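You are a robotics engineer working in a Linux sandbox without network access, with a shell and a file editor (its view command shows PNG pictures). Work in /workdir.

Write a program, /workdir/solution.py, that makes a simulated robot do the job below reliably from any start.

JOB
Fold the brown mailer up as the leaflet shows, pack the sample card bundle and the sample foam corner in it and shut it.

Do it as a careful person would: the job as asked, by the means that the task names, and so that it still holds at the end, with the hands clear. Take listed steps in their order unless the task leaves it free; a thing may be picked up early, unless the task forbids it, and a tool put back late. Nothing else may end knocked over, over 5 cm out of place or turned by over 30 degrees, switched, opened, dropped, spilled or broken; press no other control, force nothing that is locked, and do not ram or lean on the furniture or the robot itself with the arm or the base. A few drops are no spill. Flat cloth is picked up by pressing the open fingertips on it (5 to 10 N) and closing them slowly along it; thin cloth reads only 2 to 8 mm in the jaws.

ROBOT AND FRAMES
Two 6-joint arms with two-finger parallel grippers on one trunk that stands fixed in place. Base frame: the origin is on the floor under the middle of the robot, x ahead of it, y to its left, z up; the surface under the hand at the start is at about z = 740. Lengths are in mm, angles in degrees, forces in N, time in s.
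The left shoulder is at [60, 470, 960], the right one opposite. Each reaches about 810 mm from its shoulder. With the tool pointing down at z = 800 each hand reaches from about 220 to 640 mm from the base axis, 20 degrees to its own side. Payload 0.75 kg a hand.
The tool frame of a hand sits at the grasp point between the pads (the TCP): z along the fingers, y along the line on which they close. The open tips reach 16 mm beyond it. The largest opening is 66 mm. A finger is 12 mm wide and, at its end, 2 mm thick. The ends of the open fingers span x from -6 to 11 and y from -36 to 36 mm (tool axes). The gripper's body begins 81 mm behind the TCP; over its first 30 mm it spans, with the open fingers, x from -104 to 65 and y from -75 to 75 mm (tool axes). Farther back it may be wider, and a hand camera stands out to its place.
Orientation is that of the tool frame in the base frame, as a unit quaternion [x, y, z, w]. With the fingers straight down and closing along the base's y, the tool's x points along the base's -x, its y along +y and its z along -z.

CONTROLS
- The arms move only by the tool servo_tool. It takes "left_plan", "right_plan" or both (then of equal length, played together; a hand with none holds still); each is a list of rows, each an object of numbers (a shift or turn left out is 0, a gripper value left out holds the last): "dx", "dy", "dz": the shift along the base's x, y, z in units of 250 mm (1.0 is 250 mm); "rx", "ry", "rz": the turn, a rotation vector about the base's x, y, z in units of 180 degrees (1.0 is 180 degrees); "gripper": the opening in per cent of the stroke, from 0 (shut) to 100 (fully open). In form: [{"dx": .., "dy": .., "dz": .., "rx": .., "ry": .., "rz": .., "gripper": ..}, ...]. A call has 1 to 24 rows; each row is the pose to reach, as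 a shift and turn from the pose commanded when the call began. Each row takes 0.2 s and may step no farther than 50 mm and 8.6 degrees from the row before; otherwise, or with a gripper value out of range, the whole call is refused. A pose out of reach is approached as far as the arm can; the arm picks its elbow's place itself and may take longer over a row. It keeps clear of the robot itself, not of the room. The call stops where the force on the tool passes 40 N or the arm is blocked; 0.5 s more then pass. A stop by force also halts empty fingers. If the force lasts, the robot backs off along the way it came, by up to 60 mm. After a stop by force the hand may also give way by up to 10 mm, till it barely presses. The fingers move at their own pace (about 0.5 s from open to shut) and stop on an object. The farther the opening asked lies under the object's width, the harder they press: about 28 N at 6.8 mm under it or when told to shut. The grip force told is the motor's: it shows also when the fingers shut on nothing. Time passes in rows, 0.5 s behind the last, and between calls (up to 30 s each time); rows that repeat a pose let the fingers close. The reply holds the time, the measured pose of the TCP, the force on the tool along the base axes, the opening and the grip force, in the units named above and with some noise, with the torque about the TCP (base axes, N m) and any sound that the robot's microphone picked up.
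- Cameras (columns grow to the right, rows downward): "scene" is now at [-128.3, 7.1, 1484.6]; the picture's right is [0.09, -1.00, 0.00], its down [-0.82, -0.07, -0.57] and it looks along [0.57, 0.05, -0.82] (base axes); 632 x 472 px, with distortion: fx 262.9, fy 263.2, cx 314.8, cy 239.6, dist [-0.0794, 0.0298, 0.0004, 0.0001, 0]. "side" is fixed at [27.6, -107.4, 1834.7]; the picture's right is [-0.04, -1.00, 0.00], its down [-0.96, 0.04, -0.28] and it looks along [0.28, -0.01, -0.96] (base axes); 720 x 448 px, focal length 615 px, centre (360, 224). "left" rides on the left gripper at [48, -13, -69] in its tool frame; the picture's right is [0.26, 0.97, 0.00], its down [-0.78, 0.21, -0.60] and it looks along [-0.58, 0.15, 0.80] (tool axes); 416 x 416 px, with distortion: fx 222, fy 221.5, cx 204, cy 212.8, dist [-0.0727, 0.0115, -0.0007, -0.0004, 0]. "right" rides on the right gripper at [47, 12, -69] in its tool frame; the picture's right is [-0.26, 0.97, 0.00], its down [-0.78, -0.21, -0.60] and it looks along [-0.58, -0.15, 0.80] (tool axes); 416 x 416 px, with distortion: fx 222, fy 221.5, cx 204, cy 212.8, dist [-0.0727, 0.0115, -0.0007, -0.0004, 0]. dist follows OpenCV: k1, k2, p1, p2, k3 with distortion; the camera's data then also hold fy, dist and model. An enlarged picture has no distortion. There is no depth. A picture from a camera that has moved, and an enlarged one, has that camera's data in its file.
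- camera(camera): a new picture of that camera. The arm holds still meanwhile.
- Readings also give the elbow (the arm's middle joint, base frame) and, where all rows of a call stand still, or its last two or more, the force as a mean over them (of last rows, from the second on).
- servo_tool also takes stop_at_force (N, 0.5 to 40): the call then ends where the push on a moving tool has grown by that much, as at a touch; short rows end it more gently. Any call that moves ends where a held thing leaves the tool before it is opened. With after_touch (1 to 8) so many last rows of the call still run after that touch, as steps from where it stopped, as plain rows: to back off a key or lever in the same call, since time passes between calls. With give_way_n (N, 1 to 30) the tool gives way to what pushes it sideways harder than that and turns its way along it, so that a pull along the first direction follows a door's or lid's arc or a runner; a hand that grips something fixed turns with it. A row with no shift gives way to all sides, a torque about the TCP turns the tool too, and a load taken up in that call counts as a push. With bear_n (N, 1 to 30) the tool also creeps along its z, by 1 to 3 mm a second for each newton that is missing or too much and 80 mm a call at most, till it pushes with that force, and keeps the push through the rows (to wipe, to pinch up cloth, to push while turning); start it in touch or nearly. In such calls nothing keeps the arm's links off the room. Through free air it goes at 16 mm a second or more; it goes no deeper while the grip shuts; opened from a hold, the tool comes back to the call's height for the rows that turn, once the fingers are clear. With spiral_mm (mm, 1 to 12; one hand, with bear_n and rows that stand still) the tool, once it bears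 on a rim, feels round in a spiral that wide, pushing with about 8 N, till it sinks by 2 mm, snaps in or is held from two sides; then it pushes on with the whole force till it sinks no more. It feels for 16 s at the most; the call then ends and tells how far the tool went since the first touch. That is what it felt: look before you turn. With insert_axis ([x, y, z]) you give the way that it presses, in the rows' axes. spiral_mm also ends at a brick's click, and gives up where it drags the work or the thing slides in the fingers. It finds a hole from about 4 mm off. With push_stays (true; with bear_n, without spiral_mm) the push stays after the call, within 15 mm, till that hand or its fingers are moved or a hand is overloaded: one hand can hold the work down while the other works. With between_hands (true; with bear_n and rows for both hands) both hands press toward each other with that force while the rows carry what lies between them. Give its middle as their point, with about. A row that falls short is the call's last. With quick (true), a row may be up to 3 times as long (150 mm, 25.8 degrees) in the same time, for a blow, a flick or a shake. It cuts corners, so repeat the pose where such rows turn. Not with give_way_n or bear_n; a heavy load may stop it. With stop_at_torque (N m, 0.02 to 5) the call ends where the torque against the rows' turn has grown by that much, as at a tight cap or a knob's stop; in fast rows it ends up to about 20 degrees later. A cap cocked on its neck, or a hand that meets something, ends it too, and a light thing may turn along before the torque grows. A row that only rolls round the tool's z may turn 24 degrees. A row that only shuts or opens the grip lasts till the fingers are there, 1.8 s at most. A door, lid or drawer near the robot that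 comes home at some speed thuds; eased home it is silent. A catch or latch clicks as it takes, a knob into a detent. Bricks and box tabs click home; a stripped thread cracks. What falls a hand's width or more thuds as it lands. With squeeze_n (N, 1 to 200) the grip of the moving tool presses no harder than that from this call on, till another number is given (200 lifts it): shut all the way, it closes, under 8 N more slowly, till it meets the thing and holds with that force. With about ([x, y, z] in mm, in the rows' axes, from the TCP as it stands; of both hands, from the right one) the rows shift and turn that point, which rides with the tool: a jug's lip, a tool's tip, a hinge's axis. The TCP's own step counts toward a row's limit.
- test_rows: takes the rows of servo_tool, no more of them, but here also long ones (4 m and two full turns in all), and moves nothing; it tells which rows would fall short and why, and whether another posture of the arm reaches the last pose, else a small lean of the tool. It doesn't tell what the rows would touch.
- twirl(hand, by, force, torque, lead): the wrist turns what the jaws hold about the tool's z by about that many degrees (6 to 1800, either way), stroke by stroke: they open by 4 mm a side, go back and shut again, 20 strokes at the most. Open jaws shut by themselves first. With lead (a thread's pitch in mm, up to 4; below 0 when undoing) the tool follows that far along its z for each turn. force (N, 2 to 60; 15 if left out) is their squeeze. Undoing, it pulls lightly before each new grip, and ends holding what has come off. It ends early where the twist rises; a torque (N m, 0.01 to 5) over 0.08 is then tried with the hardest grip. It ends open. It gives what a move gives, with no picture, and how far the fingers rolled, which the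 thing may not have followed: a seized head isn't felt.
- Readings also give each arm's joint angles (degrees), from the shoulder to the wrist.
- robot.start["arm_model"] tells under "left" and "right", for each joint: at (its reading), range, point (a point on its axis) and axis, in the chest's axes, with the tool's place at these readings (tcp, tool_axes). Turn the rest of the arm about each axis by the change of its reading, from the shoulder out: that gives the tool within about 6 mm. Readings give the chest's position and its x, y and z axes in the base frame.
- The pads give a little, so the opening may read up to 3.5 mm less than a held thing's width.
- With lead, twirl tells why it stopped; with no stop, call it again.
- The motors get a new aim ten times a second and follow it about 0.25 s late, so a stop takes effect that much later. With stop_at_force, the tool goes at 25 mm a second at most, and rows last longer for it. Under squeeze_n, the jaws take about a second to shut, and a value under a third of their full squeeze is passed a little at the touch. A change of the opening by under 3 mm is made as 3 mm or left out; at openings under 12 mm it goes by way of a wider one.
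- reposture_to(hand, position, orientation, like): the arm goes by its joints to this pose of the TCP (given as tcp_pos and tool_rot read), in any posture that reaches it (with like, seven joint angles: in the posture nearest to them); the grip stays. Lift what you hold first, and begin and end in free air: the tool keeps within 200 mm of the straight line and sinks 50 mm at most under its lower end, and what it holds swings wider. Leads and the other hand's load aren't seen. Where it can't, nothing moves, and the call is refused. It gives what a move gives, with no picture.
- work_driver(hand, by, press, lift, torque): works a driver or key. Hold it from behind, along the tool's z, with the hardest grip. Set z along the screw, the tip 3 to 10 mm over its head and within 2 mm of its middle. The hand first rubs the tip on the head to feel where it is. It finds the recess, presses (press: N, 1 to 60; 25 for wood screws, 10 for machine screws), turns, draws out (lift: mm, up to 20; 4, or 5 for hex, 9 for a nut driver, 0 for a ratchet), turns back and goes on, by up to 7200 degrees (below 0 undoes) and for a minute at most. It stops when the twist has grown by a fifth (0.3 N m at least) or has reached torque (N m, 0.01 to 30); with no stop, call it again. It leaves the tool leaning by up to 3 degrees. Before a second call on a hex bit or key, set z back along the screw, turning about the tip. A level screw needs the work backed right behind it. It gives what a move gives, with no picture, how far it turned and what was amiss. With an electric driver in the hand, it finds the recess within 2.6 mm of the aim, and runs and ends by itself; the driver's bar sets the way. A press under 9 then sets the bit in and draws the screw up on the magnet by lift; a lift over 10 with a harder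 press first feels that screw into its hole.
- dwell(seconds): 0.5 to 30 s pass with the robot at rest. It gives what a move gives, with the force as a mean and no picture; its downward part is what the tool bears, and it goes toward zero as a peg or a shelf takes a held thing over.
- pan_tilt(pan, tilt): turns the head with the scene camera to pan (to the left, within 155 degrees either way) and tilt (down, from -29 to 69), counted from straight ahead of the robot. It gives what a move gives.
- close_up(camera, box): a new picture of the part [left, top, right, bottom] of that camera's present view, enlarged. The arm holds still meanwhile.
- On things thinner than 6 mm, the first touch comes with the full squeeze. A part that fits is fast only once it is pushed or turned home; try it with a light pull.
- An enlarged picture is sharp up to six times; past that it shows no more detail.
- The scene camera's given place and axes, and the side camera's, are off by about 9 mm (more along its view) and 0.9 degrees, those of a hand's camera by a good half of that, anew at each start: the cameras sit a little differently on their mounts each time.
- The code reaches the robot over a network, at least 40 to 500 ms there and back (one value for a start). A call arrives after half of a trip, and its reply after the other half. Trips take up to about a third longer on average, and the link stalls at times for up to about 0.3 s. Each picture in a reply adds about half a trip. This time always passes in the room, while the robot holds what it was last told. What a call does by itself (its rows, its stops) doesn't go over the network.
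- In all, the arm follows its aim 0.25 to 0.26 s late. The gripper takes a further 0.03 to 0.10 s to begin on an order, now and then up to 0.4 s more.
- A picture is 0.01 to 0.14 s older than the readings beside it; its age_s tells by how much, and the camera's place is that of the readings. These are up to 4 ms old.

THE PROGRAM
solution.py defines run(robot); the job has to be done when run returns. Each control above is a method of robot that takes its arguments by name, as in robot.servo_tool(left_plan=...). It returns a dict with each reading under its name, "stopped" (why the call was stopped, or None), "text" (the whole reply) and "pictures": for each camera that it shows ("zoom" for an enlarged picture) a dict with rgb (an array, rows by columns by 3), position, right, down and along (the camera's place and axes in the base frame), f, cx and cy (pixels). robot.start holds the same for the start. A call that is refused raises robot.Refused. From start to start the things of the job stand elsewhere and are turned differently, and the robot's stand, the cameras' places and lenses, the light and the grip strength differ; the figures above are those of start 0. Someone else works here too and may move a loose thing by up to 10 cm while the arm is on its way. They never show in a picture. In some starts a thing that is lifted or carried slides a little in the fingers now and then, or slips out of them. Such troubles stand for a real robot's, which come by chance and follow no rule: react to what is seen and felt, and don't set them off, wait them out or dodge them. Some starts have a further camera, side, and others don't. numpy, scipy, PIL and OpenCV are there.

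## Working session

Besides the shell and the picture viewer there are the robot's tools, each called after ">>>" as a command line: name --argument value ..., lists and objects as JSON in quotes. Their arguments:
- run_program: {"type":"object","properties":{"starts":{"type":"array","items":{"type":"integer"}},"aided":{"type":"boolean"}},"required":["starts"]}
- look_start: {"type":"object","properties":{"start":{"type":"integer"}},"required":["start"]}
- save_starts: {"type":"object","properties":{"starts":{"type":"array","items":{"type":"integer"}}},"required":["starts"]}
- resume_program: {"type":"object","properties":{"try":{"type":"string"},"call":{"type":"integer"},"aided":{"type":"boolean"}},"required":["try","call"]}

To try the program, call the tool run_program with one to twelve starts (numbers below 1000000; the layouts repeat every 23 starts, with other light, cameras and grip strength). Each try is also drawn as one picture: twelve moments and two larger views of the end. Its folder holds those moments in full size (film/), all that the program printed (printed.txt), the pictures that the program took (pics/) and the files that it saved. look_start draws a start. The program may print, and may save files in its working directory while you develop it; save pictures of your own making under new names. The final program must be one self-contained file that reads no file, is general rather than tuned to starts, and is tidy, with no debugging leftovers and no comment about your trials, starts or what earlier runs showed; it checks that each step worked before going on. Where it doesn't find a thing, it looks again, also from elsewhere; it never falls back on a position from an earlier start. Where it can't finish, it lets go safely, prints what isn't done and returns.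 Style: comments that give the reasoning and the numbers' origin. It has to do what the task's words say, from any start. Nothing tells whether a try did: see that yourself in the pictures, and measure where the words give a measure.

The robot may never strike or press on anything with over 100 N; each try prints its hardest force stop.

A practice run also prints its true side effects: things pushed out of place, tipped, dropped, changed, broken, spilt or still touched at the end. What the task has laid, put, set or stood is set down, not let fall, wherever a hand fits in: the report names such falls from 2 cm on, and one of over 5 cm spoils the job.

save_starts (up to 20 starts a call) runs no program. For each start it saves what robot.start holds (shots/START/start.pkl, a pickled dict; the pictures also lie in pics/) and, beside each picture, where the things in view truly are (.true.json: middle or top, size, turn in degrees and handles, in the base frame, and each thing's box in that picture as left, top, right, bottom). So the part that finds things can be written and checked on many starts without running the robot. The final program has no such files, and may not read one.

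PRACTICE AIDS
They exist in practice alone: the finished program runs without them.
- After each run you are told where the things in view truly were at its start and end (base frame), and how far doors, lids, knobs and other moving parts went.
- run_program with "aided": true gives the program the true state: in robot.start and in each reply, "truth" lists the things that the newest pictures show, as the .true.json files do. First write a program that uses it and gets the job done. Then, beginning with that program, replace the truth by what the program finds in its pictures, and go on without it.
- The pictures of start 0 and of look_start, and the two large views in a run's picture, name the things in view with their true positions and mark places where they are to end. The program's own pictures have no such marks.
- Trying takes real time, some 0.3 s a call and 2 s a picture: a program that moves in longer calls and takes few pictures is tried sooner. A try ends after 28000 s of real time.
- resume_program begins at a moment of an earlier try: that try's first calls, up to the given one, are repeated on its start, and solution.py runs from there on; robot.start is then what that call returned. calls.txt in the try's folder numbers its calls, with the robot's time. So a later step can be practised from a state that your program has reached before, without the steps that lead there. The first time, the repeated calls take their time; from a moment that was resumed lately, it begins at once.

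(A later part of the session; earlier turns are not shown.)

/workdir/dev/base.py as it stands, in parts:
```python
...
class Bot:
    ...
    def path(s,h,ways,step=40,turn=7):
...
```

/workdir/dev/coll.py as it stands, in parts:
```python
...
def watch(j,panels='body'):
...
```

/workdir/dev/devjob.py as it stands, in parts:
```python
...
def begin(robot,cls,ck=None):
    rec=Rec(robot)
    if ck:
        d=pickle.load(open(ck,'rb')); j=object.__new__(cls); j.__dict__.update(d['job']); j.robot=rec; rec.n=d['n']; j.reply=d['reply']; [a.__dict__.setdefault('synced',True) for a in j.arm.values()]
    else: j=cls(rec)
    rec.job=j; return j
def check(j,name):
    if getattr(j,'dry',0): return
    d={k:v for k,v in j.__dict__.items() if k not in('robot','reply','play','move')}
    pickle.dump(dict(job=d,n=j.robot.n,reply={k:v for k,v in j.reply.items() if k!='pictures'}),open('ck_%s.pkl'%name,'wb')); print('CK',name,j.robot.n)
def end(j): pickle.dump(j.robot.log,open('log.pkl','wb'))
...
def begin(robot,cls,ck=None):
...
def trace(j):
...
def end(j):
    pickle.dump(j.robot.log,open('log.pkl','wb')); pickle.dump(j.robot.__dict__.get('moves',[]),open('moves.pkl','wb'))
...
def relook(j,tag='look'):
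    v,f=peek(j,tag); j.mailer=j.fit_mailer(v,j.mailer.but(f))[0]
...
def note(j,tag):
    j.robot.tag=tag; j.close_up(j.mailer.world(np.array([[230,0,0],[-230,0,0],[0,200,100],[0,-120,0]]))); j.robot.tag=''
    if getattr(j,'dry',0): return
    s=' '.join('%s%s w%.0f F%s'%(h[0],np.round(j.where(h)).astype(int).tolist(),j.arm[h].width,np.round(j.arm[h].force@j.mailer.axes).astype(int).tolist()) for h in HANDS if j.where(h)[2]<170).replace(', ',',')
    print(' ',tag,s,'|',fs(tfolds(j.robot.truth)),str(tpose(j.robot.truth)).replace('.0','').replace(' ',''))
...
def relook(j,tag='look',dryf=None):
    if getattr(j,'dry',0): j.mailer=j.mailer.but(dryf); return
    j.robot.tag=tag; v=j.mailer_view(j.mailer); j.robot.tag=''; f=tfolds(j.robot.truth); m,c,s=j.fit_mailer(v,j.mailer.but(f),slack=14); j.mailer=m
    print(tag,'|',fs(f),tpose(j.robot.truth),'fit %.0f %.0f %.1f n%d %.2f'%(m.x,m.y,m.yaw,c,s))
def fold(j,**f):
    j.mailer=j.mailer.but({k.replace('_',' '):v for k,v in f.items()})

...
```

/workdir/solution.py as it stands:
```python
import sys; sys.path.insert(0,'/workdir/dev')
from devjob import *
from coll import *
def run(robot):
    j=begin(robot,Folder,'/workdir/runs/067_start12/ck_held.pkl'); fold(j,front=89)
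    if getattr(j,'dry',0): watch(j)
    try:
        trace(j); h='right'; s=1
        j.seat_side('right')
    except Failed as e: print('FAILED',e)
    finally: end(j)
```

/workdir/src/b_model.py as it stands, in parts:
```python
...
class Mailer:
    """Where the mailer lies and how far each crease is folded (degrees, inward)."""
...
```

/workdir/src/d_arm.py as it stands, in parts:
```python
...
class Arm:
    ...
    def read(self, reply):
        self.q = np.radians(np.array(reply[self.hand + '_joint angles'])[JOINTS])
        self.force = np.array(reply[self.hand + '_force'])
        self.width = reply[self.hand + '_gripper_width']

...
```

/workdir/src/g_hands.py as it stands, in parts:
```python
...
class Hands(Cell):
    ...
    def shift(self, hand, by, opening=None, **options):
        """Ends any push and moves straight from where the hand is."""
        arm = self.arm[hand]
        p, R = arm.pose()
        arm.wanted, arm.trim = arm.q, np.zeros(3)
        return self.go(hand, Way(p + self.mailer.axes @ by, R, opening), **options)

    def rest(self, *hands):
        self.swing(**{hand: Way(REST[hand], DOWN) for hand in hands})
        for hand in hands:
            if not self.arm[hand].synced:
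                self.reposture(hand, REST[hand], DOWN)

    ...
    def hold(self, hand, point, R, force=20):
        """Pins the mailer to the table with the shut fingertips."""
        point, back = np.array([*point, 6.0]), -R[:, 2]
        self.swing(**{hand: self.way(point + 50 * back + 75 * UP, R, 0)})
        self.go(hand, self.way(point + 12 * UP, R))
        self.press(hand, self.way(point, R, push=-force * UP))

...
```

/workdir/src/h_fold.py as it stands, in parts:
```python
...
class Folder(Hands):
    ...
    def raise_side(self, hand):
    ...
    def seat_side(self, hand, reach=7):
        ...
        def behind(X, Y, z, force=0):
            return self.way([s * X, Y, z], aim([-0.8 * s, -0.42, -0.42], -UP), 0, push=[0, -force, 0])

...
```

```bash
cd /workdir; cat dev/devjob.py dev/dry.py dev/coll.py dev/lib.py; cat src/c_vision.py src/e_find.py
```

```text
from lib import *
import os
SHORT={'front wall':'front','back wall':'back','lid':'lid','tuck flap':'flap'}
for _h in HANDS: SHORT.update({_h+' outer wall':_h+' outer',_h+' wall top':_h+' top',_h+' inner wall':_h+' inner',_h+' front ear':_h+' front ear',_h+' back ear':_h+' back ear',_h+' lid wing':_h+' wing'})
def tfolds(truth): return {SHORT[t['name'][13:]]:t['now'] for t in truth or [] if 'now' in t}
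def tpose(truth):
    for t in truth or []:
        if t['name']=='brown mailer': return t['centre'][:2]+[t['yaw'],t['tilt']]
    return []
def ab(n): return ''.join(w[0] for w in n.split()) if ' ' in n else n
def fs(f,lim=1.5): return ' '.join('%s=%.0f'%(ab(k),v) for k,v in sorted(f.items()) if abs(v)>lim)
class Rec:
    def __init__(s,robot): s.robot=robot; s.start=robot.start; s.log=[]; s.n=0; s.truth=None; s.job=None; s.tag=''; s.Refused=robot.Refused
    def __getattr__(s,name):
        f=getattr(s.robot,name)
        def call(**kw):
            r=f(**kw); s.n+=1
            if r.get('stopped'): print('STOP',s.n,r['stopped'])
            if 'sound' in r.get('text','').lower() or 'click' in r.get('text','').lower(): print('HEARD',s.n,[l for l in r['text'].split('\n') if 'sound' in l.lower() or 'click' in l.lower()])
            for c,p in (r.get('pictures') or {}).items():
                if name not in('camera','close_up'): continue
                s.truth=r.get('truth'); p=dict(p); p['truth']=s.truth; p['tag']=s.tag; p['n']=s.n; p['state']={k:v for k,v in s.job.reply.items() if k not in('pictures','text','truth','arm_model')}
                j=s.job; p['scene_error']=j.scene_error; p['mailer']=j.mailer and (j.mailer.x,j.mailer.y,j.mailer.yaw,dict(j.mailer.folds)); p['errors']={h:j.arm[h].errors for h in HANDS}
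                s.log.append((kw.get('camera')+('_zoom' if c=='zoom' else ''),p))
            return r
        return call
def begin(robot,cls,ck=None):
    rec=Rec(robot)
    if ck:
        d=pickle.load(open(ck,'rb')); j=object.__new__(cls); j.__dict__.update(d['job']); j.robot=rec; rec.n=d['n']; j.reply=d['reply']; [a.__dict__.setdefault('synced',True) for a in j.arm.values()]
    else: j=cls(rec)
    rec.job=j; return j
def check(j,name):
    if getattr(j,'dry',0): return
    d={k:v for k,v in j.__dict__.items() if k not in('robot','reply','play','move')}
    pickle.dump(dict(job=d,n=j.robot.n,reply={k:v for k,v in j.reply.items() if k!='pictures'}),open('ck_%s.pkl'%name,'wb')); print('CK',name,j.robot.n)
def end(j): pickle.dump(j.robot.log,open('log.pkl','wb'))
def peek(j,tag,P=None,rad=150):
    j.robot.tag=tag
    if P is None: v=j.mailer_view(j.mailer)
    else: v=j.close_up(j.mailer.world(np.array(P)+rad*np.array([[1,0,0],[-1,0,0],[0,1,0],[0,-1,0]])))
    j.robot.tag=''; f=tfolds(j.robot.truth); print(tag,'|',fs(f),tpose(j.robot.truth)); return v,f
def tip(j,h,t=TIP): p,R=j.arm[h].pose(); return j.mailer.local(p+R@t)
def rep(j,h,tag='',t=TIP):
    a=j.arm[h]; p,R=a.pose(a.wanted); print(tag,h[0],'want',j.mailer.local(p+R@t),'at',tip(j,h,t),'F',a.force@j.mailer.axes)
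def at(j,P,R,g=None,t=TIP,F=(0,0,0)):
    R=j.mailer.axes@R; return Way(j.mailer.world(P)-R@t,R,g,j.mailer.axes@F)
class Dry:
    start=None; Refused=Exception
    def dwell(s,**k): return s.job.reply
def dry(j):
    def play(commands,**o):
        for h,p in commands.items():
            a=j.arm[h]; a.command=p[-1][0]; a.q=a.command+a.lag(a.command,0)
            for q,g in p:
                if g is not None: a.opening=a.width=g
            P,R=a.pose(); z=min((P+R@(TIP+[0,s*a.opening/2,0]))[2] for s in(-1,1)); a.force=np.array([0,0,3*max(0,2-z)])
        return True
    for a in j.arm.values(): a.lag_terms=a.lag_terms*0; a.learn=lambda k:0; a.lead=lambda q,p:0*q
    j.play=play; j.close_up=lambda *a,**k:None; j.picture=lambda *a,**k:None; j.mailer_view=lambda *a,**k:None
    j.fit_mailer=lambda v,g,*a,**k:(g,300,1.0); j.robot.robot.job=j; j.dry=True
_begin=begin
def begin(robot,cls,ck=None):
    if isinstance(robot,Dry) and not ck:
        robot.start=pickle.load(open('/workdir/shots/12/start.pkl','rb')); j=_begin(robot,cls); j.mailer=Mailer(*eval(os.environ.get('M','387,130,-88')))
        for h,a in j.arm.items(): a.q=a.wanted=a.command=a.solve(REST[h],DOWN,a.q); a.synced=True
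        j.prepare=lambda:None
    else: j=_begin(robot,cls,ck)
    if isinstance(robot,Dry): dry(j)
    return j

def trace(j):
    move=j.move; j.robot.moves=[]
    def wrapped(ways,**o):
        q0={h:j.arm[h].q for h in ways}; ok=move(ways,**o)
        for h in ways:
            a=j.arm[h]; p,R,pts,ax=a.chain(a.q)
            j.robot.moves.append(dict(h=h,q=a.q,q0=q0[h],qc=a.command,want=a.wanted,s=a.heading,g=a.load(a.q),F=a.force,T=np.array(j.reply.get(h+'_wrist_torque',[0,0,0])),free=o.get('free',True),J=np.r_[np.cross(ax,p-pts).T,ax.T],R=R,tag=j.robot.tag,n=j.robot.n))
        return ok
    j.move=wrapped
def end(j):
    pickle.dump(j.robot.log,open('log.pkl','wb')); pickle.dump(j.robot.__dict__.get('moves',[]),open('moves.pkl','wb'))
def tf(j,n=None,P=(0,-60,30),r=110):
    j.close_up(j.mailer.world(np.array(P)+r*np.array([[1,0,0],[-1,0,0],[0,1,0],[0,-1,0]]))); f=tfolds(j.robot.truth)
    return f.get(n,np.nan) if n else fs(f)
def hover(j,h,w,tol=0.8):
    a=j.arm[h]; off=np.zeros(3)
    for k in range(4):
        j.move({h:[Way(w.p+off,w.R,w.opening)]},free=k==0); e=w.p-a.pose()[0]
        if np.abs(e[:2]).max()<tol: break
        off=off+e*[1,1,0]
    return j.mailer.axes.T@off
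def relook(j,tag='look'):
    v,f=peek(j,tag); j.mailer=j.fit_mailer(v,j.mailer.but(f))[0]
def wait(j,s): j.take(j.robot.dwell(seconds=s))
def note(j,tag):
    j.robot.tag=tag; j.close_up(j.mailer.world(np.array([[230,0,0],[-230,0,0],[0,200,100],[0,-120,0]]))); j.robot.tag=''
    if getattr(j,'dry',0): return
    s=' '.join('%s%s w%.0f F%s'%(h[0],np.round(j.where(h)).astype(int).tolist(),j.arm[h].width,np.round(j.arm[h].force@j.mailer.axes).astype(int).tolist()) for h in HANDS if j.where(h)[2]<170).replace(', ',',')
    print(' ',tag,s,'|',fs(tfolds(j.robot.truth)),str(tpose(j.robot.truth)).replace('.0','').replace(' ',''))
Hands.note=note
def relook(j,tag='look',dryf=None):
    if getattr(j,'dry',0): j.mailer=j.mailer.but(dryf); return
    j.robot.tag=tag; v=j.mailer_view(j.mailer); j.robot.tag=''; f=tfolds(j.robot.truth); m,c,s=j.fit_mailer(v,j.mailer.but(f),slack=14); j.mailer=m
    print(tag,'|',fs(f),tpose(j.robot.truth),'fit %.0f %.0f %.1f n%d %.2f'%(m.x,m.y,m.yaw,c,s))
def fold(j,**f):
    j.mailer=j.mailer.but({k.replace('_',' '):v for k,v in f.items()})

def need(j,name,lo,hi=999):
    if getattr(j,'dry',0): return
    v=tfolds(j.robot.truth).get(name)
    if v is not None and not lo<=v<=hi: raise Failed('%s=%.0f'%(name,v))

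def resync(j):
    if getattr(j,'dry',0):
        for a in j.arm.values(): a.synced=True
        return
    L=pickle.load(open('/workdir/runs/051_start12/ck_ri.pkl','rb'))['job']['arm']
    for h in HANDS: j.arm[h].lag_terms=L[h].lag_terms; j.arm[h].lag_doubt=L[h].lag_doubt; j.reposture(h,REST[h],DOWN)
import sys,os,runpy; sys.path.insert(0,'/workdir/dev')
import devjob
os.makedirs('/tmp/dry',exist_ok=True); os.chdir('/tmp/dry')
runpy.run_path('/workdir/solution.py')['run'](devjob.Dry())
from lib import *
from scipy.spatial import cKDTree
def boxpts(x,y,z,s=12):
    g=[np.linspace(a,b,max(2,int(abs(b-a)/s)+2)) for a,b in (x,y,z)]; P=np.stack(np.meshgrid(*g,indexing='ij'),-1).reshape(-1,3)
    lo,hi=P.min(0),P.max(0); return P[((P==lo)|(P==hi)).any(1)]
def hand_cloud(hand,g):
    parts={}
    for s,n in ((-1,'f-'),(1,'f+')):
        P=[]
        for d in list(range(0,74,5))+[85,97]:
            w=5.5+0.32*min(d,73)
            P+=[[2.5+x,s*(g/2+y),16-d] for x in np.linspace(-w,w,3+int(w/6)) for y in (0.087*min(d,73),min(1.8+0.43*d,27))]
        parts[n]=np.array(P)
    cy=13*SIDE[hand]
    parts['rail']=boxpts((-25,25),(-77,77),(-110,-81)); parts['cam']=boxpts((30,68),(cy-18,cy+18),(-105,-62))
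    parts['d405']=boxpts((-104,-25),(-23,23),(-150,-95)); parts['wrist']=boxpts((-30,30),(-30,30),(-220,-110),18)
    return parts
def cloud(arm,q,g):
    p,R=arm.pose(q); parts={k:p+v@R.T for k,v in hand_cloud(arm.hand,g).items()}
    _,_,pts,_=arm.chain(q); a,b=pts[2],pts[4]; u=unit(b-a); v=unit(np.cross(u,[0,0.1,1])); w=np.cross(u,v)
    parts['forearm']=np.array([a+(b-a)*t+32*(np.cos(k)*v+np.sin(k)*w) for t in np.linspace(0,1,14) for k in np.arange(0,6.2,0.8)])
    return parts
def boxdist(P,lo,hi):
    d=np.maximum(np.array(lo)-P,P-np.array(hi)); return np.where((d<0).all(1),d.max(1),np.linalg.norm(d.clip(0),axis=1))
def panel_dist(m,P,names=None):
    out={}
    for n,(R,t) in m.placed().items():
        if names and n not in names: continue
        L=(P-t)@R; o=PANELS[n]['outline']; near=(L[:,:2]>o.min(0)-25).all(1)&(L[:,:2]<o.max(0)+25).all(1)&(abs(L[:,2])<25)
        if not near.any(): continue
        c=o.astype(np.float32); d=np.array([max(0,-cv2.pointPolygonTest(c,(float(x),float(y)),True)) for x,y in L[near,:2]])
        out[n]=np.hypot(d,L[near,2]-1.5).min()-1.5
    return out
def audit(j,qs,gs,panels=False):
    C={h:cloud(j.arm[h],qs[h],gs[h]) for h in HANDS}; out={}
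    A={h:np.vstack(list(C[h].values())) for h in HANDS}; N={h:np.concatenate([[k]*len(v) for k,v in C[h].items()]) for h in HANDS}
    d,i=cKDTree(A['left']).query(A['right']); k=d.argmin(); out['arms']=(d[k],N['left'][i[k]]+'/'+N['right'][k],18)
    for h in HANDS:
        d=boxdist(A[h],[-400,-605,-100],[185,605,93]); out[h[0]+' deck']=(d.min(),N[h][d.argmin()],10)
        d=boxdist(A[h]-np.outer(A[h][:,2],[0.3,0,0]),[495,-700,-100],[900,50,265]); out[h[0]+' leaflet']=(d.min(),N[h][d.argmin()],10)
        k=~np.isin(N[h],['f-','f+']); out[h[0]+' table']=(A[h][k,2].min(),N[h][k][A[h][k,2].argmin()],12)
        out[h[0]+' q5']=(abs(np.degrees(qs[h][4])),'',14); a=j.arm[h]
        lim=np.degrees(np.minimum(qs[h]-a.limits[:,0],a.limits[:,1]-qs[h])); out[h[0]+' lim']=(lim.min(),'j%d'%lim.argmin(),8)
        out[h[0]+' reach']=(np.degrees(np.radians(168.7)-qs[h][2]),'',22)
        if panels and j.mailer:
            for part,P in C[h].items():
                if panels=='body' and part in('f-','f+'): continue
                for n,d in panel_dist(j.mailer,P).items(): out['%s %s:%s'%(h[0],part,n)]=(d,'',6)
    return out
def watch(j,panels='body'):
    play=j.play
    def wrapped(commands,**o):
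        worst={}; gs={h:j.arm[h].opening for h in HANDS}
        for i in range(max(map(len,commands.values()))):
            qs={h:j.arm[h].q for h in HANDS}
            for h,p in commands.items():
                q,g=p[min(i,len(p)-1)]; qs[h]=q+j.arm[h].lag(q,0)-j.arm[h].lead(q,getattr(j,'_push',{}).get(h,j.arm[h].push)); gs[h]=gs[h] if g is None else g
            for k,v in audit(j,qs,gs,panels).items():
                if v[0]<v[2] and (k=='arms' or k[0] in [h[0] for h in commands]) and v[0]<worst.get(k,(1e9,))[0]: worst[k]=v
        s=' '.join('%s=%.0f%s;'%(k,v[0],v[1] and '('+v[1]+')') for k,v in worst.items())
        if s and s!=getattr(watch,'last',''): print('   !',*[('%s:%d'%(f.name,f.lineno)) for f in __import__('traceback').extract_stack() if f.name not in('wrapped','move','wm') and 'workdir' in f.filename and 'dev' not in f.filename][-2:],s)
        watch.last=s
        return play(commands,**o)
    j.play=wrapped
    move=j.move
    def wm(ways,**o):
        j._push={h:(w[-1].push+j.arm[h].push)/2 for h,w in ways.items()}
        return move(ways,**o)
    j.move=wm
class Mock:
    Refused=Exception
    def __init__(s,st=12): s.start=pickle.load(open('/workdir/shots/%d/start.pkl'%st,'rb'))
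def mock(cls,m,st=12):
    j=cls(Mock(st)); j.mailer=m
    for h,a in j.arm.items(): a.q=a.wanted=a.command=a.solve(REST[h],DOWN,a.q); a.synced=True
    def play(commands,**o):
        for h,p in commands.items():
            a=j.arm[h]; a.q=a.command=p[-1][0]
            for q,g in p:
                if g is not None: a.opening=a.width=g
        return True
    j.play=play; return j
import glob,pickle,sys,time
for _f in sorted(glob.glob('/workdir/src/*.py')): exec(compile(open(_f).read(),_f,'exec'))
np.set_printoptions(precision=1,suppress=True,linewidth=200)
# ---------------------------------------------------------------- pictures
class View:
    """A picture with its camera, and maps of how brown and how bright it is and of where the robot is."""

    def __init__(self, picture):
        self.data = picture
        self.position = picture['position'] - TABLE
        self.axes = Rotation.from_matrix(np.c_[picture['right'], picture['down'], picture['along']]).as_matrix()
        self.rgb = cv2.GaussianBlur(picture['rgb'].astype(np.float32), (0, 0), 0.7)
        self.size = np.array(self.rgb.shape[1::-1])
        self.bright = self.rgb.sum(2)
        self.brown = (self.rgb[..., 0] - self.rgb[..., 2]) / (self.bright + 60)
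        # The robot is black or dark grey; the opening spares the board's thin dark edges.
        dark = (self.bright < 130) | ((self.bright < 260) & (np.ptp(self.rgb, axis=2) < 0.04 * self.bright + 3))
        kernel = np.ones((5, 5), np.uint8)
        self.robot = cv2.dilate(cv2.morphologyEx(dark.astype(np.uint8), cv2.MORPH_OPEN, kernel), kernel).astype(np.float32)

    def moved(self, change):
        """The same picture with its camera shifted by change[:3] and turned by change[3:]."""
        return self.at(self.position + change[:3], spin(change[3:]) @ self.axes)

    def at(self, position, axes):
        view = object.__new__(View)
        view.__dict__.update(self.__dict__, position=position, axes=axes)
        return view

    def project(self, points):
        d = (np.asarray(points, float) - self.position) @ self.axes
        depth = np.maximum(d[..., 2], 0.4 * np.linalg.norm(d, axis=-1))     # keeps what is behind out of the picture
        x, y = d[..., 0] / depth, d[..., 1] / depth
        if 'dist' in self.data:
            k1, k2, p1, p2, k3 = self.data['dist']
            r2 = x * x + y * y
            gain = 1 + r2 * (k1 + r2 * (k2 + r2 * k3))
            x, y = (x * gain + 2 * p1 * x * y + p2 * (r2 + 2 * x * x),
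                    y * gain + 2 * p2 * x * y + p1 * (r2 + 2 * y * y))
        f = self.data['f']
        return np.stack([self.data['cx'] + f * x, self.data['cy'] + self.data.get('fy', f) * y], -1)

    def inside(self, pixels):
        return ((pixels > 2) & (pixels < self.size - 3)).all(-1)


def sample(image, pixels):
    pixels = pixels.astype(np.float32)
    return cv2.remap(image, pixels[..., 0], pixels[..., 1], cv2.INTER_LINEAR, borderMode=cv2.BORDER_REPLICATE)


def make_edges(spacing=4.0):
    """Points along all panel edges: panel number, place in the flat blank, outward direction, is it a cut edge."""
    rows = []
    for number, panel in enumerate(PANELS.values()):
        corners = panel['outline']
        sense = np.sign(cv2.contourArea(corners.astype(np.float32), True))
        for i, (a, b) in enumerate(zip(corners, np.roll(corners, -1, 0))):
            along, count = unit(b - a), max(1, int(np.linalg.norm(b - a) / spacing))
            for part in (np.arange(count) + 0.5) / count:
                rows.append([number, *(a + part * (b - a)), BOARD / 2, sense * along[1], -sense * along[0], 0, i in panel['cut']])
    rows = np.array(rows, float)
    return rows[:, 0].astype(int), rows[:, 1:4], rows[:, 4:7], rows[:, 7] > 0


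EDGE_PANEL, EDGE_PLACE, EDGE_OUTWARD, EDGE_CUT = make_edges()


def edge_points(mailer, eye):
    """The edge points in the room, on the face of the board that is turned to the eye, and their directions."""
    placed = list(mailer.placed().values())
    R = np.array([p[0] for p in placed])[EDGE_PANEL]
    points = np.einsum('nij,nj->ni', R, EDGE_PLACE) + np.array([p[1] for p in placed])[EDGE_PANEL]
    normal = R[:, :, 2] * np.sign(((eye - points) * R[:, :, 2]).sum(1))[:, None]
    return points + normal * BOARD / 2, np.einsum('nij,nj->ni', R, EDGE_OUTWARD), normal


def first_hit(mailer, eye, points):
    """For the rays from the eye through the points: the first panel met (or -1), and how far beyond the point."""
    rays = points - eye
    nearest, panel_hit = np.full(len(points), np.inf), np.full(len(points), -1)
    for number, (name, (R, t)) in enumerate(mailer.placed().items()):
        origin, d = (eye - t) @ R, rays @ R
        reach = (BOARD / 2 - origin[2]) / np.where(np.abs(d[:, 2]) < 1e-9, 1e-9, d[:, 2])
        x, y = (origin[:2] + reach[:, None] * d[:, :2]).T[..., None]
        a = PANELS[name]['outline']
        b = np.roll(a, -1, 0)
        crossing = ((a[:, 1] > y) != (b[:, 1] > y)) & (x < a[:, 0] + (y - a[:, 1]) * (b[:, 0] - a[:, 0]) / (b[:, 1] - a[:, 1] + 1e-9))
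        hit = (crossing.sum(1) % 2 == 1) & (reach > 0) & (reach < nearest)
        nearest[hit], panel_hit[hit] = reach[hit], number
    return panel_hit, (nearest - 1) * np.linalg.norm(rays, axis=1)


def seen_edges(view, mailer):
    """The edge points that the view should show: numbers, pixels, outward picture directions, is it the outline."""
    points, outward, normal = edge_points(mailer, view.position)
    pixels = view.project(points)
    along = view.project(points + np.cross(normal, outward)) - pixels
    across = np.c_[along[:, 1], -along[:, 0]] / (np.linalg.norm(along, axis=1, keepdims=True) + 1e-9)
    across *= np.sign(((view.project(points + outward) - pixels) * across).sum(1))[:, None]
    ray = points - view.position
    ray /= np.linalg.norm(ray, axis=1, keepdims=True)
    aside = across @ view.axes[:, :2].T
    front, depth = first_hit(mailer, view.position, points - 2 * outward)
    visible = view.inside(pixels) & ((front == EDGE_PANEL) | (depth > -3)) & (np.abs((ray * normal).sum(1)) > 0.06)
    behind = first_hit(mailer, view.position, points + 5 * aside)[0]
    chosen = np.flatnonzero(visible & (np.linalg.norm(along, axis=1) > 0.05))
    return chosen, pixels[chosen], across[chosen], behind[chosen] < 0


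def find_outline(view, pixels, across, reach):
    """Looks across the expected outline, up to reach pixels, for the step from brown to not brown."""
    steps = np.arange(-reach - 1.5, reach + 1.6, 0.5)
    line = pixels[:, None] + across[:, None] * steps[:, None]
    brown = sample(view.brown, line)
    free = (sample(view.robot, line) < 0.1) & view.inside(line)
    fall, steps = (brown[:, :-6] - brown[:, 6:]) * free[:, 3:-3], steps[3:-3]
    best = (np.minimum(fall, 0.25) * (1 - 0.3 * np.abs(steps) / reach) + 0.1 * fall).argmax(1).clip(2, len(steps) - 3)
    near = np.take_along_axis(fall, best[:, None] + np.arange(-2, 3), 1)
    weight = near.clip(0) ** 4 + 1e-12
    offset = steps[best] + 0.5 * weight @ np.arange(-2, 3) / weight.sum(1)
    found = (near[:, 2] > 0.07) & (near[:, 0] > 0) & (near[:, 4] > 0)
    return pixels + across * offset[:, None], found, free[:, len(steps) // 2 + 3]


def fit_outline(scene, spread, reaches):
    """Fits parameters so that the model's outline lies on the pictured one.

    scene(parameters) gives the view and the mailer; spread is how far each parameter may be expected to be from
    zero. Returns the parameters, their information matrix, the number of outline points that agree, and their share.
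    """
    spread = np.asarray(spread, float)
    x, prior = np.zeros(len(spread)), np.diag(spread ** -2)
    for reach in reaches:
        view, mailer = scene(x)
        chosen, pixels, across, outline = seen_edges(view, mailer)
        if outline.sum() < 10:
            return x, prior, 0, 0.0
        target, found, free = find_outline(view, pixels[outline], across[outline], reach)
        chosen, target, across = chosen[outline][found], target[found], across[outline][found]

        def misses(parameters):
            v, m = scene(parameters)
            return ((v.project(edge_points(m, v.position)[0][chosen]) - target) * across).sum(1)

        miss = misses(x)
        slope = np.stack([(misses(x + d) - miss) / d.sum() for d in np.diag(spread / 100)], 1)
        step = np.zeros(len(x))
        for k in range(5):
            # Cauchy weights with a shrinking scale: stray matches count less and less.
            scale = max(reach / (2 + 2 * k), 0.6)
            weight = 0.25 / (scale ** 2 + (miss + slope @ step) ** 2)
            information = slope.T @ (slope * weight[:, None]) + prior
            step = -np.linalg.solve(information, slope.T @ (weight * miss) + prior @ x)
        x = x + step
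    agree = int((np.abs(miss + slope @ step) < 1.5).sum())
    return x, information, agree, agree / max(free.sum(), agree, 1)


# ---------------------------------------------------------------- finding things
def table_map(view, image, xs, ys, height=0.0):
    """An image of the view laid out on a level plane: rows follow xs, columns follow ys."""
    grid = np.stack([*np.meshgrid(xs, ys, indexing='ij'), np.full((len(xs), len(ys)), height)], -1)
    pixels = view.project(grid)
    return sample(image, pixels) * (view.inside(pixels) if image.ndim == 2 else view.inside(pixels)[..., None])


def search_blank(view):
    """Coarse place of the flat blank: its shape is slid and turned over a map of brown (+1) and table (-1)."""
    cell, half = 4.0, 76
    xs, ys = np.arange(-200, 1000, cell), np.arange(-750, 750, cell)
    evidence = np.clip((view.brown - 0.02) / 0.05, -1, 1) * (1 - view.robot)
    evidence = table_map(view, evidence.astype(np.float32), xs, ys)
    evidence[(xs < 200) | (xs > 720)] = 0            # the robot's deck hides the near part; the wall is beyond
    best = (-np.inf, None)
    for yaw in range(-180, 180, 4):
        shape = np.zeros((2 * half + 1, 2 * half + 1), np.float32)
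        for panel in PANELS.values():
            corners = panel['outline'] @ yawed(yaw)[:2, :2].T / cell + half
            cv2.fillPoly(shape, [np.round(corners[:, ::-1]).astype(np.int32)], 1.0)
        _, score, _, (column, row) = cv2.minMaxLoc(cv2.matchTemplate(evidence, shape, cv2.TM_CCORR))
        if score > best[0]:
            best = (score, Mailer(xs[row + half], ys[column + half], yaw))
    return best[1]


def finger_corner(side, width):
    """The corner of a finger end that stands out farthest in the hand's picture, in the tool frame."""
    return np.array([6.5, side * (width / 2 + 0.9), 17.3])


def find_finger_corner(view, guess, side):
    """The outermost point of the black finger near the expected pixel."""
    (x, y), half = np.round(guess).astype(int), 36
    patch = cv2.resize(view.bright[y - half:y + half, x - half:x + half], None, fx=4, fy=4)
    dark = (patch < 0.45 * np.percentile(patch, [5, 75]).sum()).astype(np.uint8)
    count, labels, stats, _ = cv2.connectedComponentsWithStats(dark)
    if count < 2:
        return guess
    rows, columns = np.nonzero(labels == 1 + stats[1:, cv2.CC_STAT_AREA].argmax())
    i = (-rows - side * 0.5 * columns).argmax()
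    return (np.array([columns[i], rows[i]]) + 0.5) / 4 - 0.5 + [x - half, y - half]
```

View /workdir/start0/pics/000_scene.png

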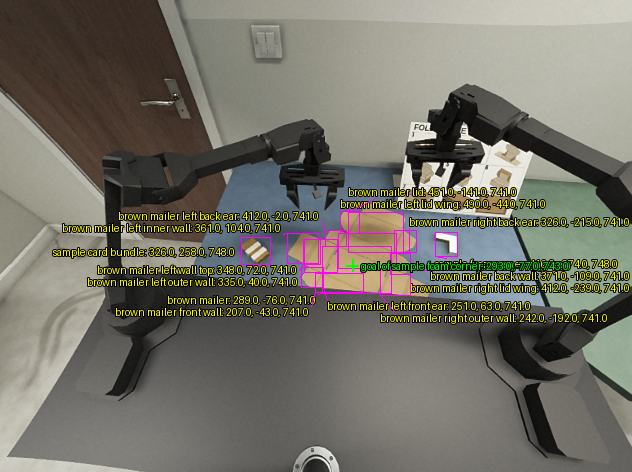

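```bash
cd /workdir; python3 - <<'E'
import re
s=open('src/h_fold.py').read()
s=s.replace("aim([-0.8 * s, -0.42, -0.42], -UP)","aim([0.8 * s, -0.42, -0.42], -UP)")
open('src/h_fold.py','w').write(s)
E
python3 dev/dry.py 2>&1 | tail -30
```

```text
   ! seat_side:142 touch:26 r d405:flap=2;
   ! seat_side:144 touch:26 r d405:flap=-1; r d405:lid=6;
   ! seat_side:165 touch:26 l rail:left wing=-1;
```

>>> resume_program --try "067_start12" --call 320 --aided true

```text
start 12: the program ran to its end; ended at 678 s after 27 calls; force stops 0; side effects: sample box back is still touched; picture: runs/068_start12/film.png
truly, at the start (base frame, mm): brown mailer middle [387.0, 130.0, 741.0], turned -88.0 degrees; sample card bundle middle [391.0, 453.0, 748.0], turned 55.0 degrees; brown mailer inside top [391.0, 130.0, 743.0], turned -88.0 degrees; sample foam corner middle [531.0, -172.0, 748.0], turned 33.0 degrees; brown mailer right wall top middle [391.0, -30.0, 741.0], turned to 0.0 degrees (shut 90.0, open 0.0); brown mailer right inner wall middle [392.0, -64.0, 741.0], turned to 0.0 degrees (shut 90.0, open 0.0); brown mailer right outer wall middle [391.0, 5.0, 741.0], turned to -0.0 degrees (shut 90.0, open 0.0); brown mailer right front ear middle [304.0, 13.0, 741.0], turned to -0.0 degrees (shut 90.0, open 0.0); brown mailer right back ear middle [477.0, 18.0, 741.0], turned to 0.0 degrees (shut 90.0, open 0.0); brown mailer front wall middle [300.0, 128.0, 741.0], turned to 0.0 degrees (shut 90.0, open 0.0); brown mailer back wall middle [475.0, 132.0, 741.0], turned to -0.0 degrees (shut 90.0, open 0.0); brown mailer left wall top middle [383.0, 290.0, 741.0], turned to 0.0 degrees (shut 90.0, open 0.0); brown mailer left outer wall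 middle [384.0, 255.0, 741.0], turned to -0.0 degrees (shut 90.0, open 0.0); brown mailer left inner wall middle [382.0, 324.0, 741.0], turned to 0.0 degrees (shut 90.0, open 0.0); brown mailer left front ear middle [298.0, 243.0, 741.0], turned to -0.0 degrees (shut 90.0, open 0.0); brown mailer right lid wing middle [565.0, 30.0, 741.0], turned to 0.0 degrees (shut 90.0, open 0.0)
truly, at the end (base frame, mm): brown mailer middle [391.0, 24.0, 742.0], turned -77.0 degrees; sample card bundle middle [391.0, 453.0, 748.0], turned 55.0 degrees; brown mailer inside top [395.0, 25.0, 743.0], turned -77.0 degrees; sample foam corner middle [531.0, -172.0, 748.0], turned 33.0 degrees; brown mailer right wall top middle [412.0, -64.0, 804.0], turned to 94.9 degrees (shut 90.0, open 0.0); brown mailer right inner wall middle [411.0, -60.0, 773.0], turned to 85.4 degrees (shut 90.0, open 0.0); brown mailer right outer wall middle [413.0, -67.0, 773.0], turned to 89.6 degrees (shut 90.0, open 0.0); brown mailer left back ear middle [401.0, 122.0, 771.0], turned to 81.8 degrees (shut 90.0, open 0.0); brown mailer right front ear middle [380.0, -71.0, 773.0], turned to 89.5 degrees (shut 90.0, open 0.0); brown mailer back wall middle [446.0, 37.0, 773.0], turned to 90.4 degrees (shut 90.0, open 0.0); brown mailer left lid wing middle [421.0, 139.0, 860.0], turned to 1.4 degrees (shut 90.0, open 0.0); brown mailer right lid wing middle [470.0, -66.0, 860.0], turned to -1.4 degrees (shut 90.0, open 0.0); brown mailer lid middle [445.0, 37.0, 859.0], turned to 0.5 degrees (shut 90.0, open 0.0); brown mailer front wall middle [335.0, 11.0, 773.0], turned to 88.0 degrees (shut 90.0, open 0.0); brown mailer left front ear middle [340.0, 103.0, 773.0], turned to 93.1 degrees (shut 90.0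, open 0.0); brown mailer left outer wall middle [363.0, 146.0, 742.0], turned to 0.0 degrees (shut 90.0, open 0.0)
truly, parts that move: brown mailer right wall top turns from 90 (shut) to 0 (open) degrees: 0 at the start, 0 to 95 on the way, 94.9 at the end; brown mailer right inner wall turns from 90 (shut) to 0 (open) degrees: 0 at the start, 0 to 132.9 on the way, 85.4 at the end; brown mailer right outer wall turns from 90 (shut) to 0 (open) degrees: -0 at the start, -0 to 90.5 on the way, 89.6 at the end; brown mailer right front ear turns from 90 (shut) to 0 (open) degrees: -0 at the start, -0 to 90.2 on the way, 89.5 at the end; brown mailer right back ear turns from 90 (shut) to 0 (open) degrees: 0 at the start, 0 to 0 on the way, 0 at the end; brown mailer front wall turns from 90 (shut) to 0 (open) degrees: 0 at the start, 0 to 88.9 on the way, 88 at the end; brown mailer back wall turns from 90 (shut) to 0 (open) degrees: -0 at the start, -0 to 91.4 on the way, 90.4 at the end; brown mailer left wall top turns from 90 (shut) to 0 (open) degrees: 0 at the start, 0 to 1.3 on the way, 1.3 at the end
  opened l[-135,-12,4] w0 F[6,4,21] r[114,3,56] w66 F[-7,-2,-2] | back=85 front=86 lbe=82 lfe=93 li=24 rfe=90 ri=126 ro=90 rt=44 [405,32,-81,1]
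  turning l[-134,-13,4] w0 F[7,5,20] r[94,14,62] w66 F[-6,-1,-1] | back=85 lbe=82 lfe=93 li=24 lid=-2 rfe=90 ri=124 ro=90 rt=51 [401,30,-82,1]
  turned l[-135,-13,4] w0 F[7,5,20] r[88,15,64] w66 F[-5,-1,1] | back=85 lbe=82 lfe=93 li=24 lid=-2 rfe=90 ri=122 ro=90 rt=53 [400,29,-83,0]
  landed l[-134,-13,4] w0 F[7,4,18] r[87,5,57] w45 F[-11,-3,17] | back=85 front=86 lbe=82 lfe=93 li=24 rfe=90 ri=117 ro=90 rt=61 [400,29,-83,0]
  pressed 12 l[-134,-13,4] w0 F[6,4,22] r[87,5,55] w45 F[2,-6,18] | back=82 front=86 lbe=82 lfe=93 li=24 rfe=90 ri=109 ro=90 rt=71 [400,29,-83,0]
HEARD 332 ['heard: click, click']
  upright l[-48,52,48] w0 F[1,4,-2] r[87,5,54] w45 F[1,-4,15] | back=90 front=88 lbe=82 lfe=93 rfe=90 ri=100 ro=90 rt=81 [395,26,-79,0]
  pressed 19 l[-48,52,48] w0 F[1,3,0] r[87,5,53] w46 F[-4,0,24] | back=90 front=88 lbe=82 lfe=93 rfe=90 ri=85 ro=90 rt=95 [395,26,-78,0]
  pressed 26 l[-47,51,48] w0 F[2,4,0] r[88,5,52] w46 F[0,-3,28] | back=90 front=88 lbe=82 lfe=93 rfe=90 ri=85 ro=90 rt=95 [394,26,-78,0]
  pressed 32 l[-47,51,48] w0 F[2,5,1] r[88,5,51] w46 F[2,-5,31] | back=90 front=88 lbe=82 lfe=93 rfe=90 ri=85 ro=90 rt=95 [394,26,-78,0]
  pressed 33 l[-48,50,48] w0 F[1,4,1] r[89,6,51] w46 F[1,-4,33] | back=90 front=88 lbe=82 lfe=93 rfe=90 ri=85 ro=90 rt=95 [394,25,-78,0]
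  off l[-45,47,49] w0 F[1,0,-2] r[83,6,62] w44 F[0,1,-1] | back=90 front=88 lbe=82 lfe=93 rfe=90 ri=85 ro=90 rt=95 [391,24,-77,0]
```

```bash
cd /workdir; cat > solution.py <<'E'
import sys; sys.path.insert(0,'/workdir/dev')
from devjob import *
from coll import *
def run(robot):
    j=begin(robot,Folder,'/workdir/runs/067_start12/ck_held.pkl'); fold(j,front=89)
    try:
        trace(j)
        j.seat_side('right')
        j.shift('right',[-15,-25,90]); j.shift('left',[-20,25,5]); j.shift('left',[-110,0,60]); j.rest(*HANDS)
        fold(j,right_outer=90,right_top=90,right_inner=90,right_back_ear=90,back=90,front=90)
        if getattr(j,'dry',0): watch(j,True); j.mailer=Mailer(395,24,-77,j.mailer.folds)
        relook(j); check(j,'rlatched')
        j.hold('right',(35,0),aim([-0.2,0.3,-1],[0,1,0]),24); j.note('held')
        j.raise_side('left'); fold(j,left_outer=50); j.note('raised')
    except Failed as e: print('FAILED',e)
    finally: end(j)
E
python3 dev/dry.py 2>&1 | tail -30
```

```text
   ! press:72 touch:26 r f-:base=1; r f+:base=1;
   ! raise_side:105 touch:26 l f-:left inner=-1;
   ! raise_side:108 touch:26 l cam:left wing=3;
```

>>> resume_program --try "067_start12" --call 320 --aided true

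```text
start 12: the program ran to its end; ended at 729 s after 52 calls; force stops 0; side effects: sample box is still touched; picture: runs/069_start12/film.png
truly, at the start (base frame, mm): brown mailer middle [387.0, 130.0, 741.0], turned -88.0 degrees; sample card bundle middle [391.0, 453.0, 748.0], turned 55.0 degrees; brown mailer inside top [391.0, 130.0, 743.0], turned -88.0 degrees; sample foam corner middle [531.0, -172.0, 748.0], turned 33.0 degrees; brown mailer right wall top middle [391.0, -30.0, 741.0], turned to 0.0 degrees (shut 90.0, open 0.0); brown mailer right inner wall middle [392.0, -64.0, 741.0], turned to 0.0 degrees (shut 90.0, open 0.0); brown mailer right outer wall middle [391.0, 5.0, 741.0], turned to -0.0 degrees (shut 90.0, open 0.0); brown mailer right front ear middle [304.0, 13.0, 741.0], turned to -0.0 degrees (shut 90.0, open 0.0); brown mailer right back ear middle [477.0, 18.0, 741.0], turned to 0.0 degrees (shut 90.0, open 0.0); brown mailer front wall middle [300.0, 128.0, 741.0], turned to 0.0 degrees (shut 90.0, open 0.0); brown mailer back wall middle [475.0, 132.0, 741.0], turned to -0.0 degrees (shut 90.0, open 0.0); brown mailer left wall top middle [383.0, 290.0, 741.0], turned to 0.0 degrees (shut 90.0, open 0.0); brown mailer left outer wall middle [384.0, 255.0, 741.0], turned to -0.0 degrees (shut 90.0, open 0.0); brown mailer left inner wall middle [382.0, 324.0, 741.0], turned to 0.0 degrees (shut 90.0, open 0.0); brown mailer left front ear middle [298.0, 243.0, 741.0], turned to -0.0 degrees (shut 90.0, open 0.0); brown mailer right lid wing middle [565.0, 30.0, 741.0], turned to 0.0 degrees (shut 90.0, open 0.0)
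truly, at the end (base frame, mm): brown mailer middle [391.0, 24.0, 741.0], turned -77.0 degrees; sample card bundle middle [391.0, 453.0, 748.0], turned 55.0 degrees; brown mailer inside top [395.0, 24.0, 743.0], turned -77.0 degrees; sample foam corner middle [531.0, -172.0, 748.0], turned 33.0 degrees; brown mailer right inner wall middle [411.0, -61.0, 773.0], turned to 85.6 degrees (shut 90.0, open 0.0); brown mailer right outer wall middle [412.0, -67.0, 773.0], turned to 89.6 degrees (shut 90.0, open 0.0); brown mailer front wall middle [335.0, 10.0, 773.0], turned to 88.0 degrees (shut 90.0, open 0.0); brown mailer right wall top middle [412.0, -64.0, 804.0], turned to 93.8 degrees (shut 90.0, open 0.0); brown mailer back wall middle [446.0, 37.0, 773.0], turned to 88.7 degrees (shut 90.0, open 0.0); brown mailer lid middle [448.0, 37.0, 859.0], turned to 0.5 degrees (shut 90.0, open 0.0); brown mailer left inner wall middle [353.0, 183.0, 810.0], turned to 26.6 degrees (shut 90.0, open 0.0); brown mailer left front ear middle [338.0, 102.0, 772.0], turned to 93.1 degrees (shut 90.0, open 0.0); brown mailer right lid wing middle [473.0, -65.0, 860.0], turned to -1.4 degrees (shut 90.0, open 0.0); brown mailer left back ear middle [401.0, 121.0, 772.0], turned to 83.1 degrees (shut 90.0, open 0.0); brown mailer left lid wing middle [423.0, 139.0, 860.0], turned to 1.3 degrees (shut 90.0, open 0.0); brown mailer left outer wall middle [363.0, 139.0, 760.0], turned to 35.8 degrees (shut 90.0, open 0.0)
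truly, parts that move: brown mailer right wall top turns from 90 (shut) to 0 (open) degrees: 0 at the start, 0 to 95 on the way, 93.8 at the end; brown mailer right inner wall turns from 90 (shut) to 0 (open) degrees: 0 at the start, 0 to 126.5 on the way, 85.6 at the end; brown mailer right outer wall turns from 90 (shut) to 0 (open) degrees: -0 at the start, -0 to 90.5 on the way, 89.6 at the end; brown mailer right front ear turns from 90 (shut) to 0 (open) degrees: -0 at the start, -0 to 90 on the way, 89.5 at the end; brown mailer right back ear turns from 90 (shut) to 0 (open) degrees: 0 at the start, 0 to 0 on the way, 0 at the end; brown mailer front wall turns from 90 (shut) to 0 (open) degrees: 0 at the start, 0 to 88.9 on the way, 88 at the end; brown mailer back wall turns from 90 (shut) to 0 (open) degrees: -0 at the start, -0 to 91.3 on the way, 88.7 at the end; brown mailer left wall top turns from 90 (shut) to 0 (open) degrees: 0 at the start, 0 to 2.6 on the way, 1.2 at the end
  opened l[-135,-12,4] w0 F[6,4,21] r[115,3,56] w66 F[-7,-2,-2] | back=85 front=86 lbe=82 lfe=93 li=24 lo=2 rfe=90 ri=126 ro=90 rt=46 [405,32,-81,2]
  turning l[-134,-13,4] w0 F[7,5,21] r[93,14,63] w66 F[-5,-1,-2] | back=85 lbe=82 lfe=93 li=24 lo=2 rfe=90 ri=123 ro=90 rt=53 [401,30,-82,2]
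  turned l[-134,-13,4] w0 F[7,5,21] r[87,14,62] w66 F[-5,-1,-2] | back=85 lbe=82 lfe=93 li=24 lo=2 rfe=90 ri=122 ro=90 rt=56 [400,30,-83,2]
  landed l[-134,-13,4] w0 F[8,4,18] r[87,6,57] w45 F[-10,-3,17] | back=85 front=86 lbe=82 lfe=93 li=24 rfe=90 ri=118 ro=90 rt=61 [400,30,-83,0]
  pressed 12 l[-134,-13,4] w0 F[6,3,22] r[87,6,55] w45 F[0,-5,17] | back=82 front=86 lbe=82 lfe=93 li=24 rfe=90 ri=109 ro=90 rt=71 [400,30,-83,0]
HEARD 332 ['heard: click, click']
  upright l[-48,53,48] w0 F[0,4,-2] r[86,6,54] w45 F[1,-3,15] | back=90 front=88 lbe=82 lfe=93 rfe=90 ri=100 ro=90 rt=80 [395,26,-79,0]
  pressed 19 l[-48,51,48] w0 F[0,2,0] r[88,6,52] w46 F[-4,1,24] | back=90 front=88 lbe=82 lfe=93 rfe=90 ri=85 ro=90 rt=95 [394,25,-78,0]
  pressed 26 l[-47,51,48] w0 F[0,3,0] r[88,6,52] w46 F[1,-3,27] | back=90 front=88 lbe=82 lfe=93 rfe=90 ri=85 ro=90 rt=95 [394,25,-78,0]
  pressed 32 l[-47,51,49] w0 F[0,3,-3] r[88,6,51] w46 F[1,-4,32] | back=90 front=88 lbe=82 lfe=93 rfe=90 ri=85 ro=90 rt=95 [394,25,-78,0]
  pressed 33 l[-47,51,49] w0 F[1,3,0] r[89,6,51] w46 F[1,-3,33] | back=90 front=88 lbe=82 lfe=93 rfe=90 ri=85 ro=90 rt=95 [394,25,-78,0]
  off l[-45,48,50] w0 F[1,1,-1] r[83,6,64] w44 F[0,-1,-1] | back=90 front=88 lbe=82 lfe=93 rfe=90 ri=85 ro=90 rt=95 [392,24,-77,0]
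look | lbe=82 lfe=93 li=24 rfe=90 ri=85 ro=90 rt=95 [391.0, 24.0, -77.0, 0] fit 396 21 -76.5 n187 0.51
CK rlatched 353
  held r[35,2,5] w0 F[-3,2,29] | back=90 front=88 lbe=82 lfe=93 rfe=90 ri=86 ro=90 rt=94 [391,24,-77,0]
  under l[-158,1,18] w40 F[-1,-1,0] r[35,2,5] w0 F[-3,3,28] | back=90 front=88 lbe=82 lfe=93 li=31 lo=3 lt=3 rfe=90 ri=86 ro=90 rt=94 [391,24,-77,0]
  raised l[-133,1,40] w46 F[-2,1,-2] r[35,2,5] w0 F[-2,2,29] | back=89 front=88 lbe=82 lfe=93 li=27 lo=28 lt=2 rfe=90 ri=86 ro=90 rt=94 [391,24,-77,0]
  raised l[-112,1,55] w61 F[-2,-1,-2] r[35,2,5] w0 F[-2,2,29] | back=89 front=88 lbe=84 lfe=93 li=27 lo=43 rfe=90 ri=86 ro=90 rt=94 [391,24,-77,0]
  raised l[-86,2,72] w66 F[-1,0,-2] r[35,1,4] w0 F[-2,2,28] | back=89 front=88 lbe=88 lfe=93 li=27 lo=76 rfe=90 ri=86 ro=90 rt=94 [391,24,-77,0]
  raised r[35,1,4] w0 F[-2,2,29] | back=89 front=88 lbe=83 lfe=93 li=27 rfe=90 ri=86 ro=90 rt=94 [391,24,-77,0]
```

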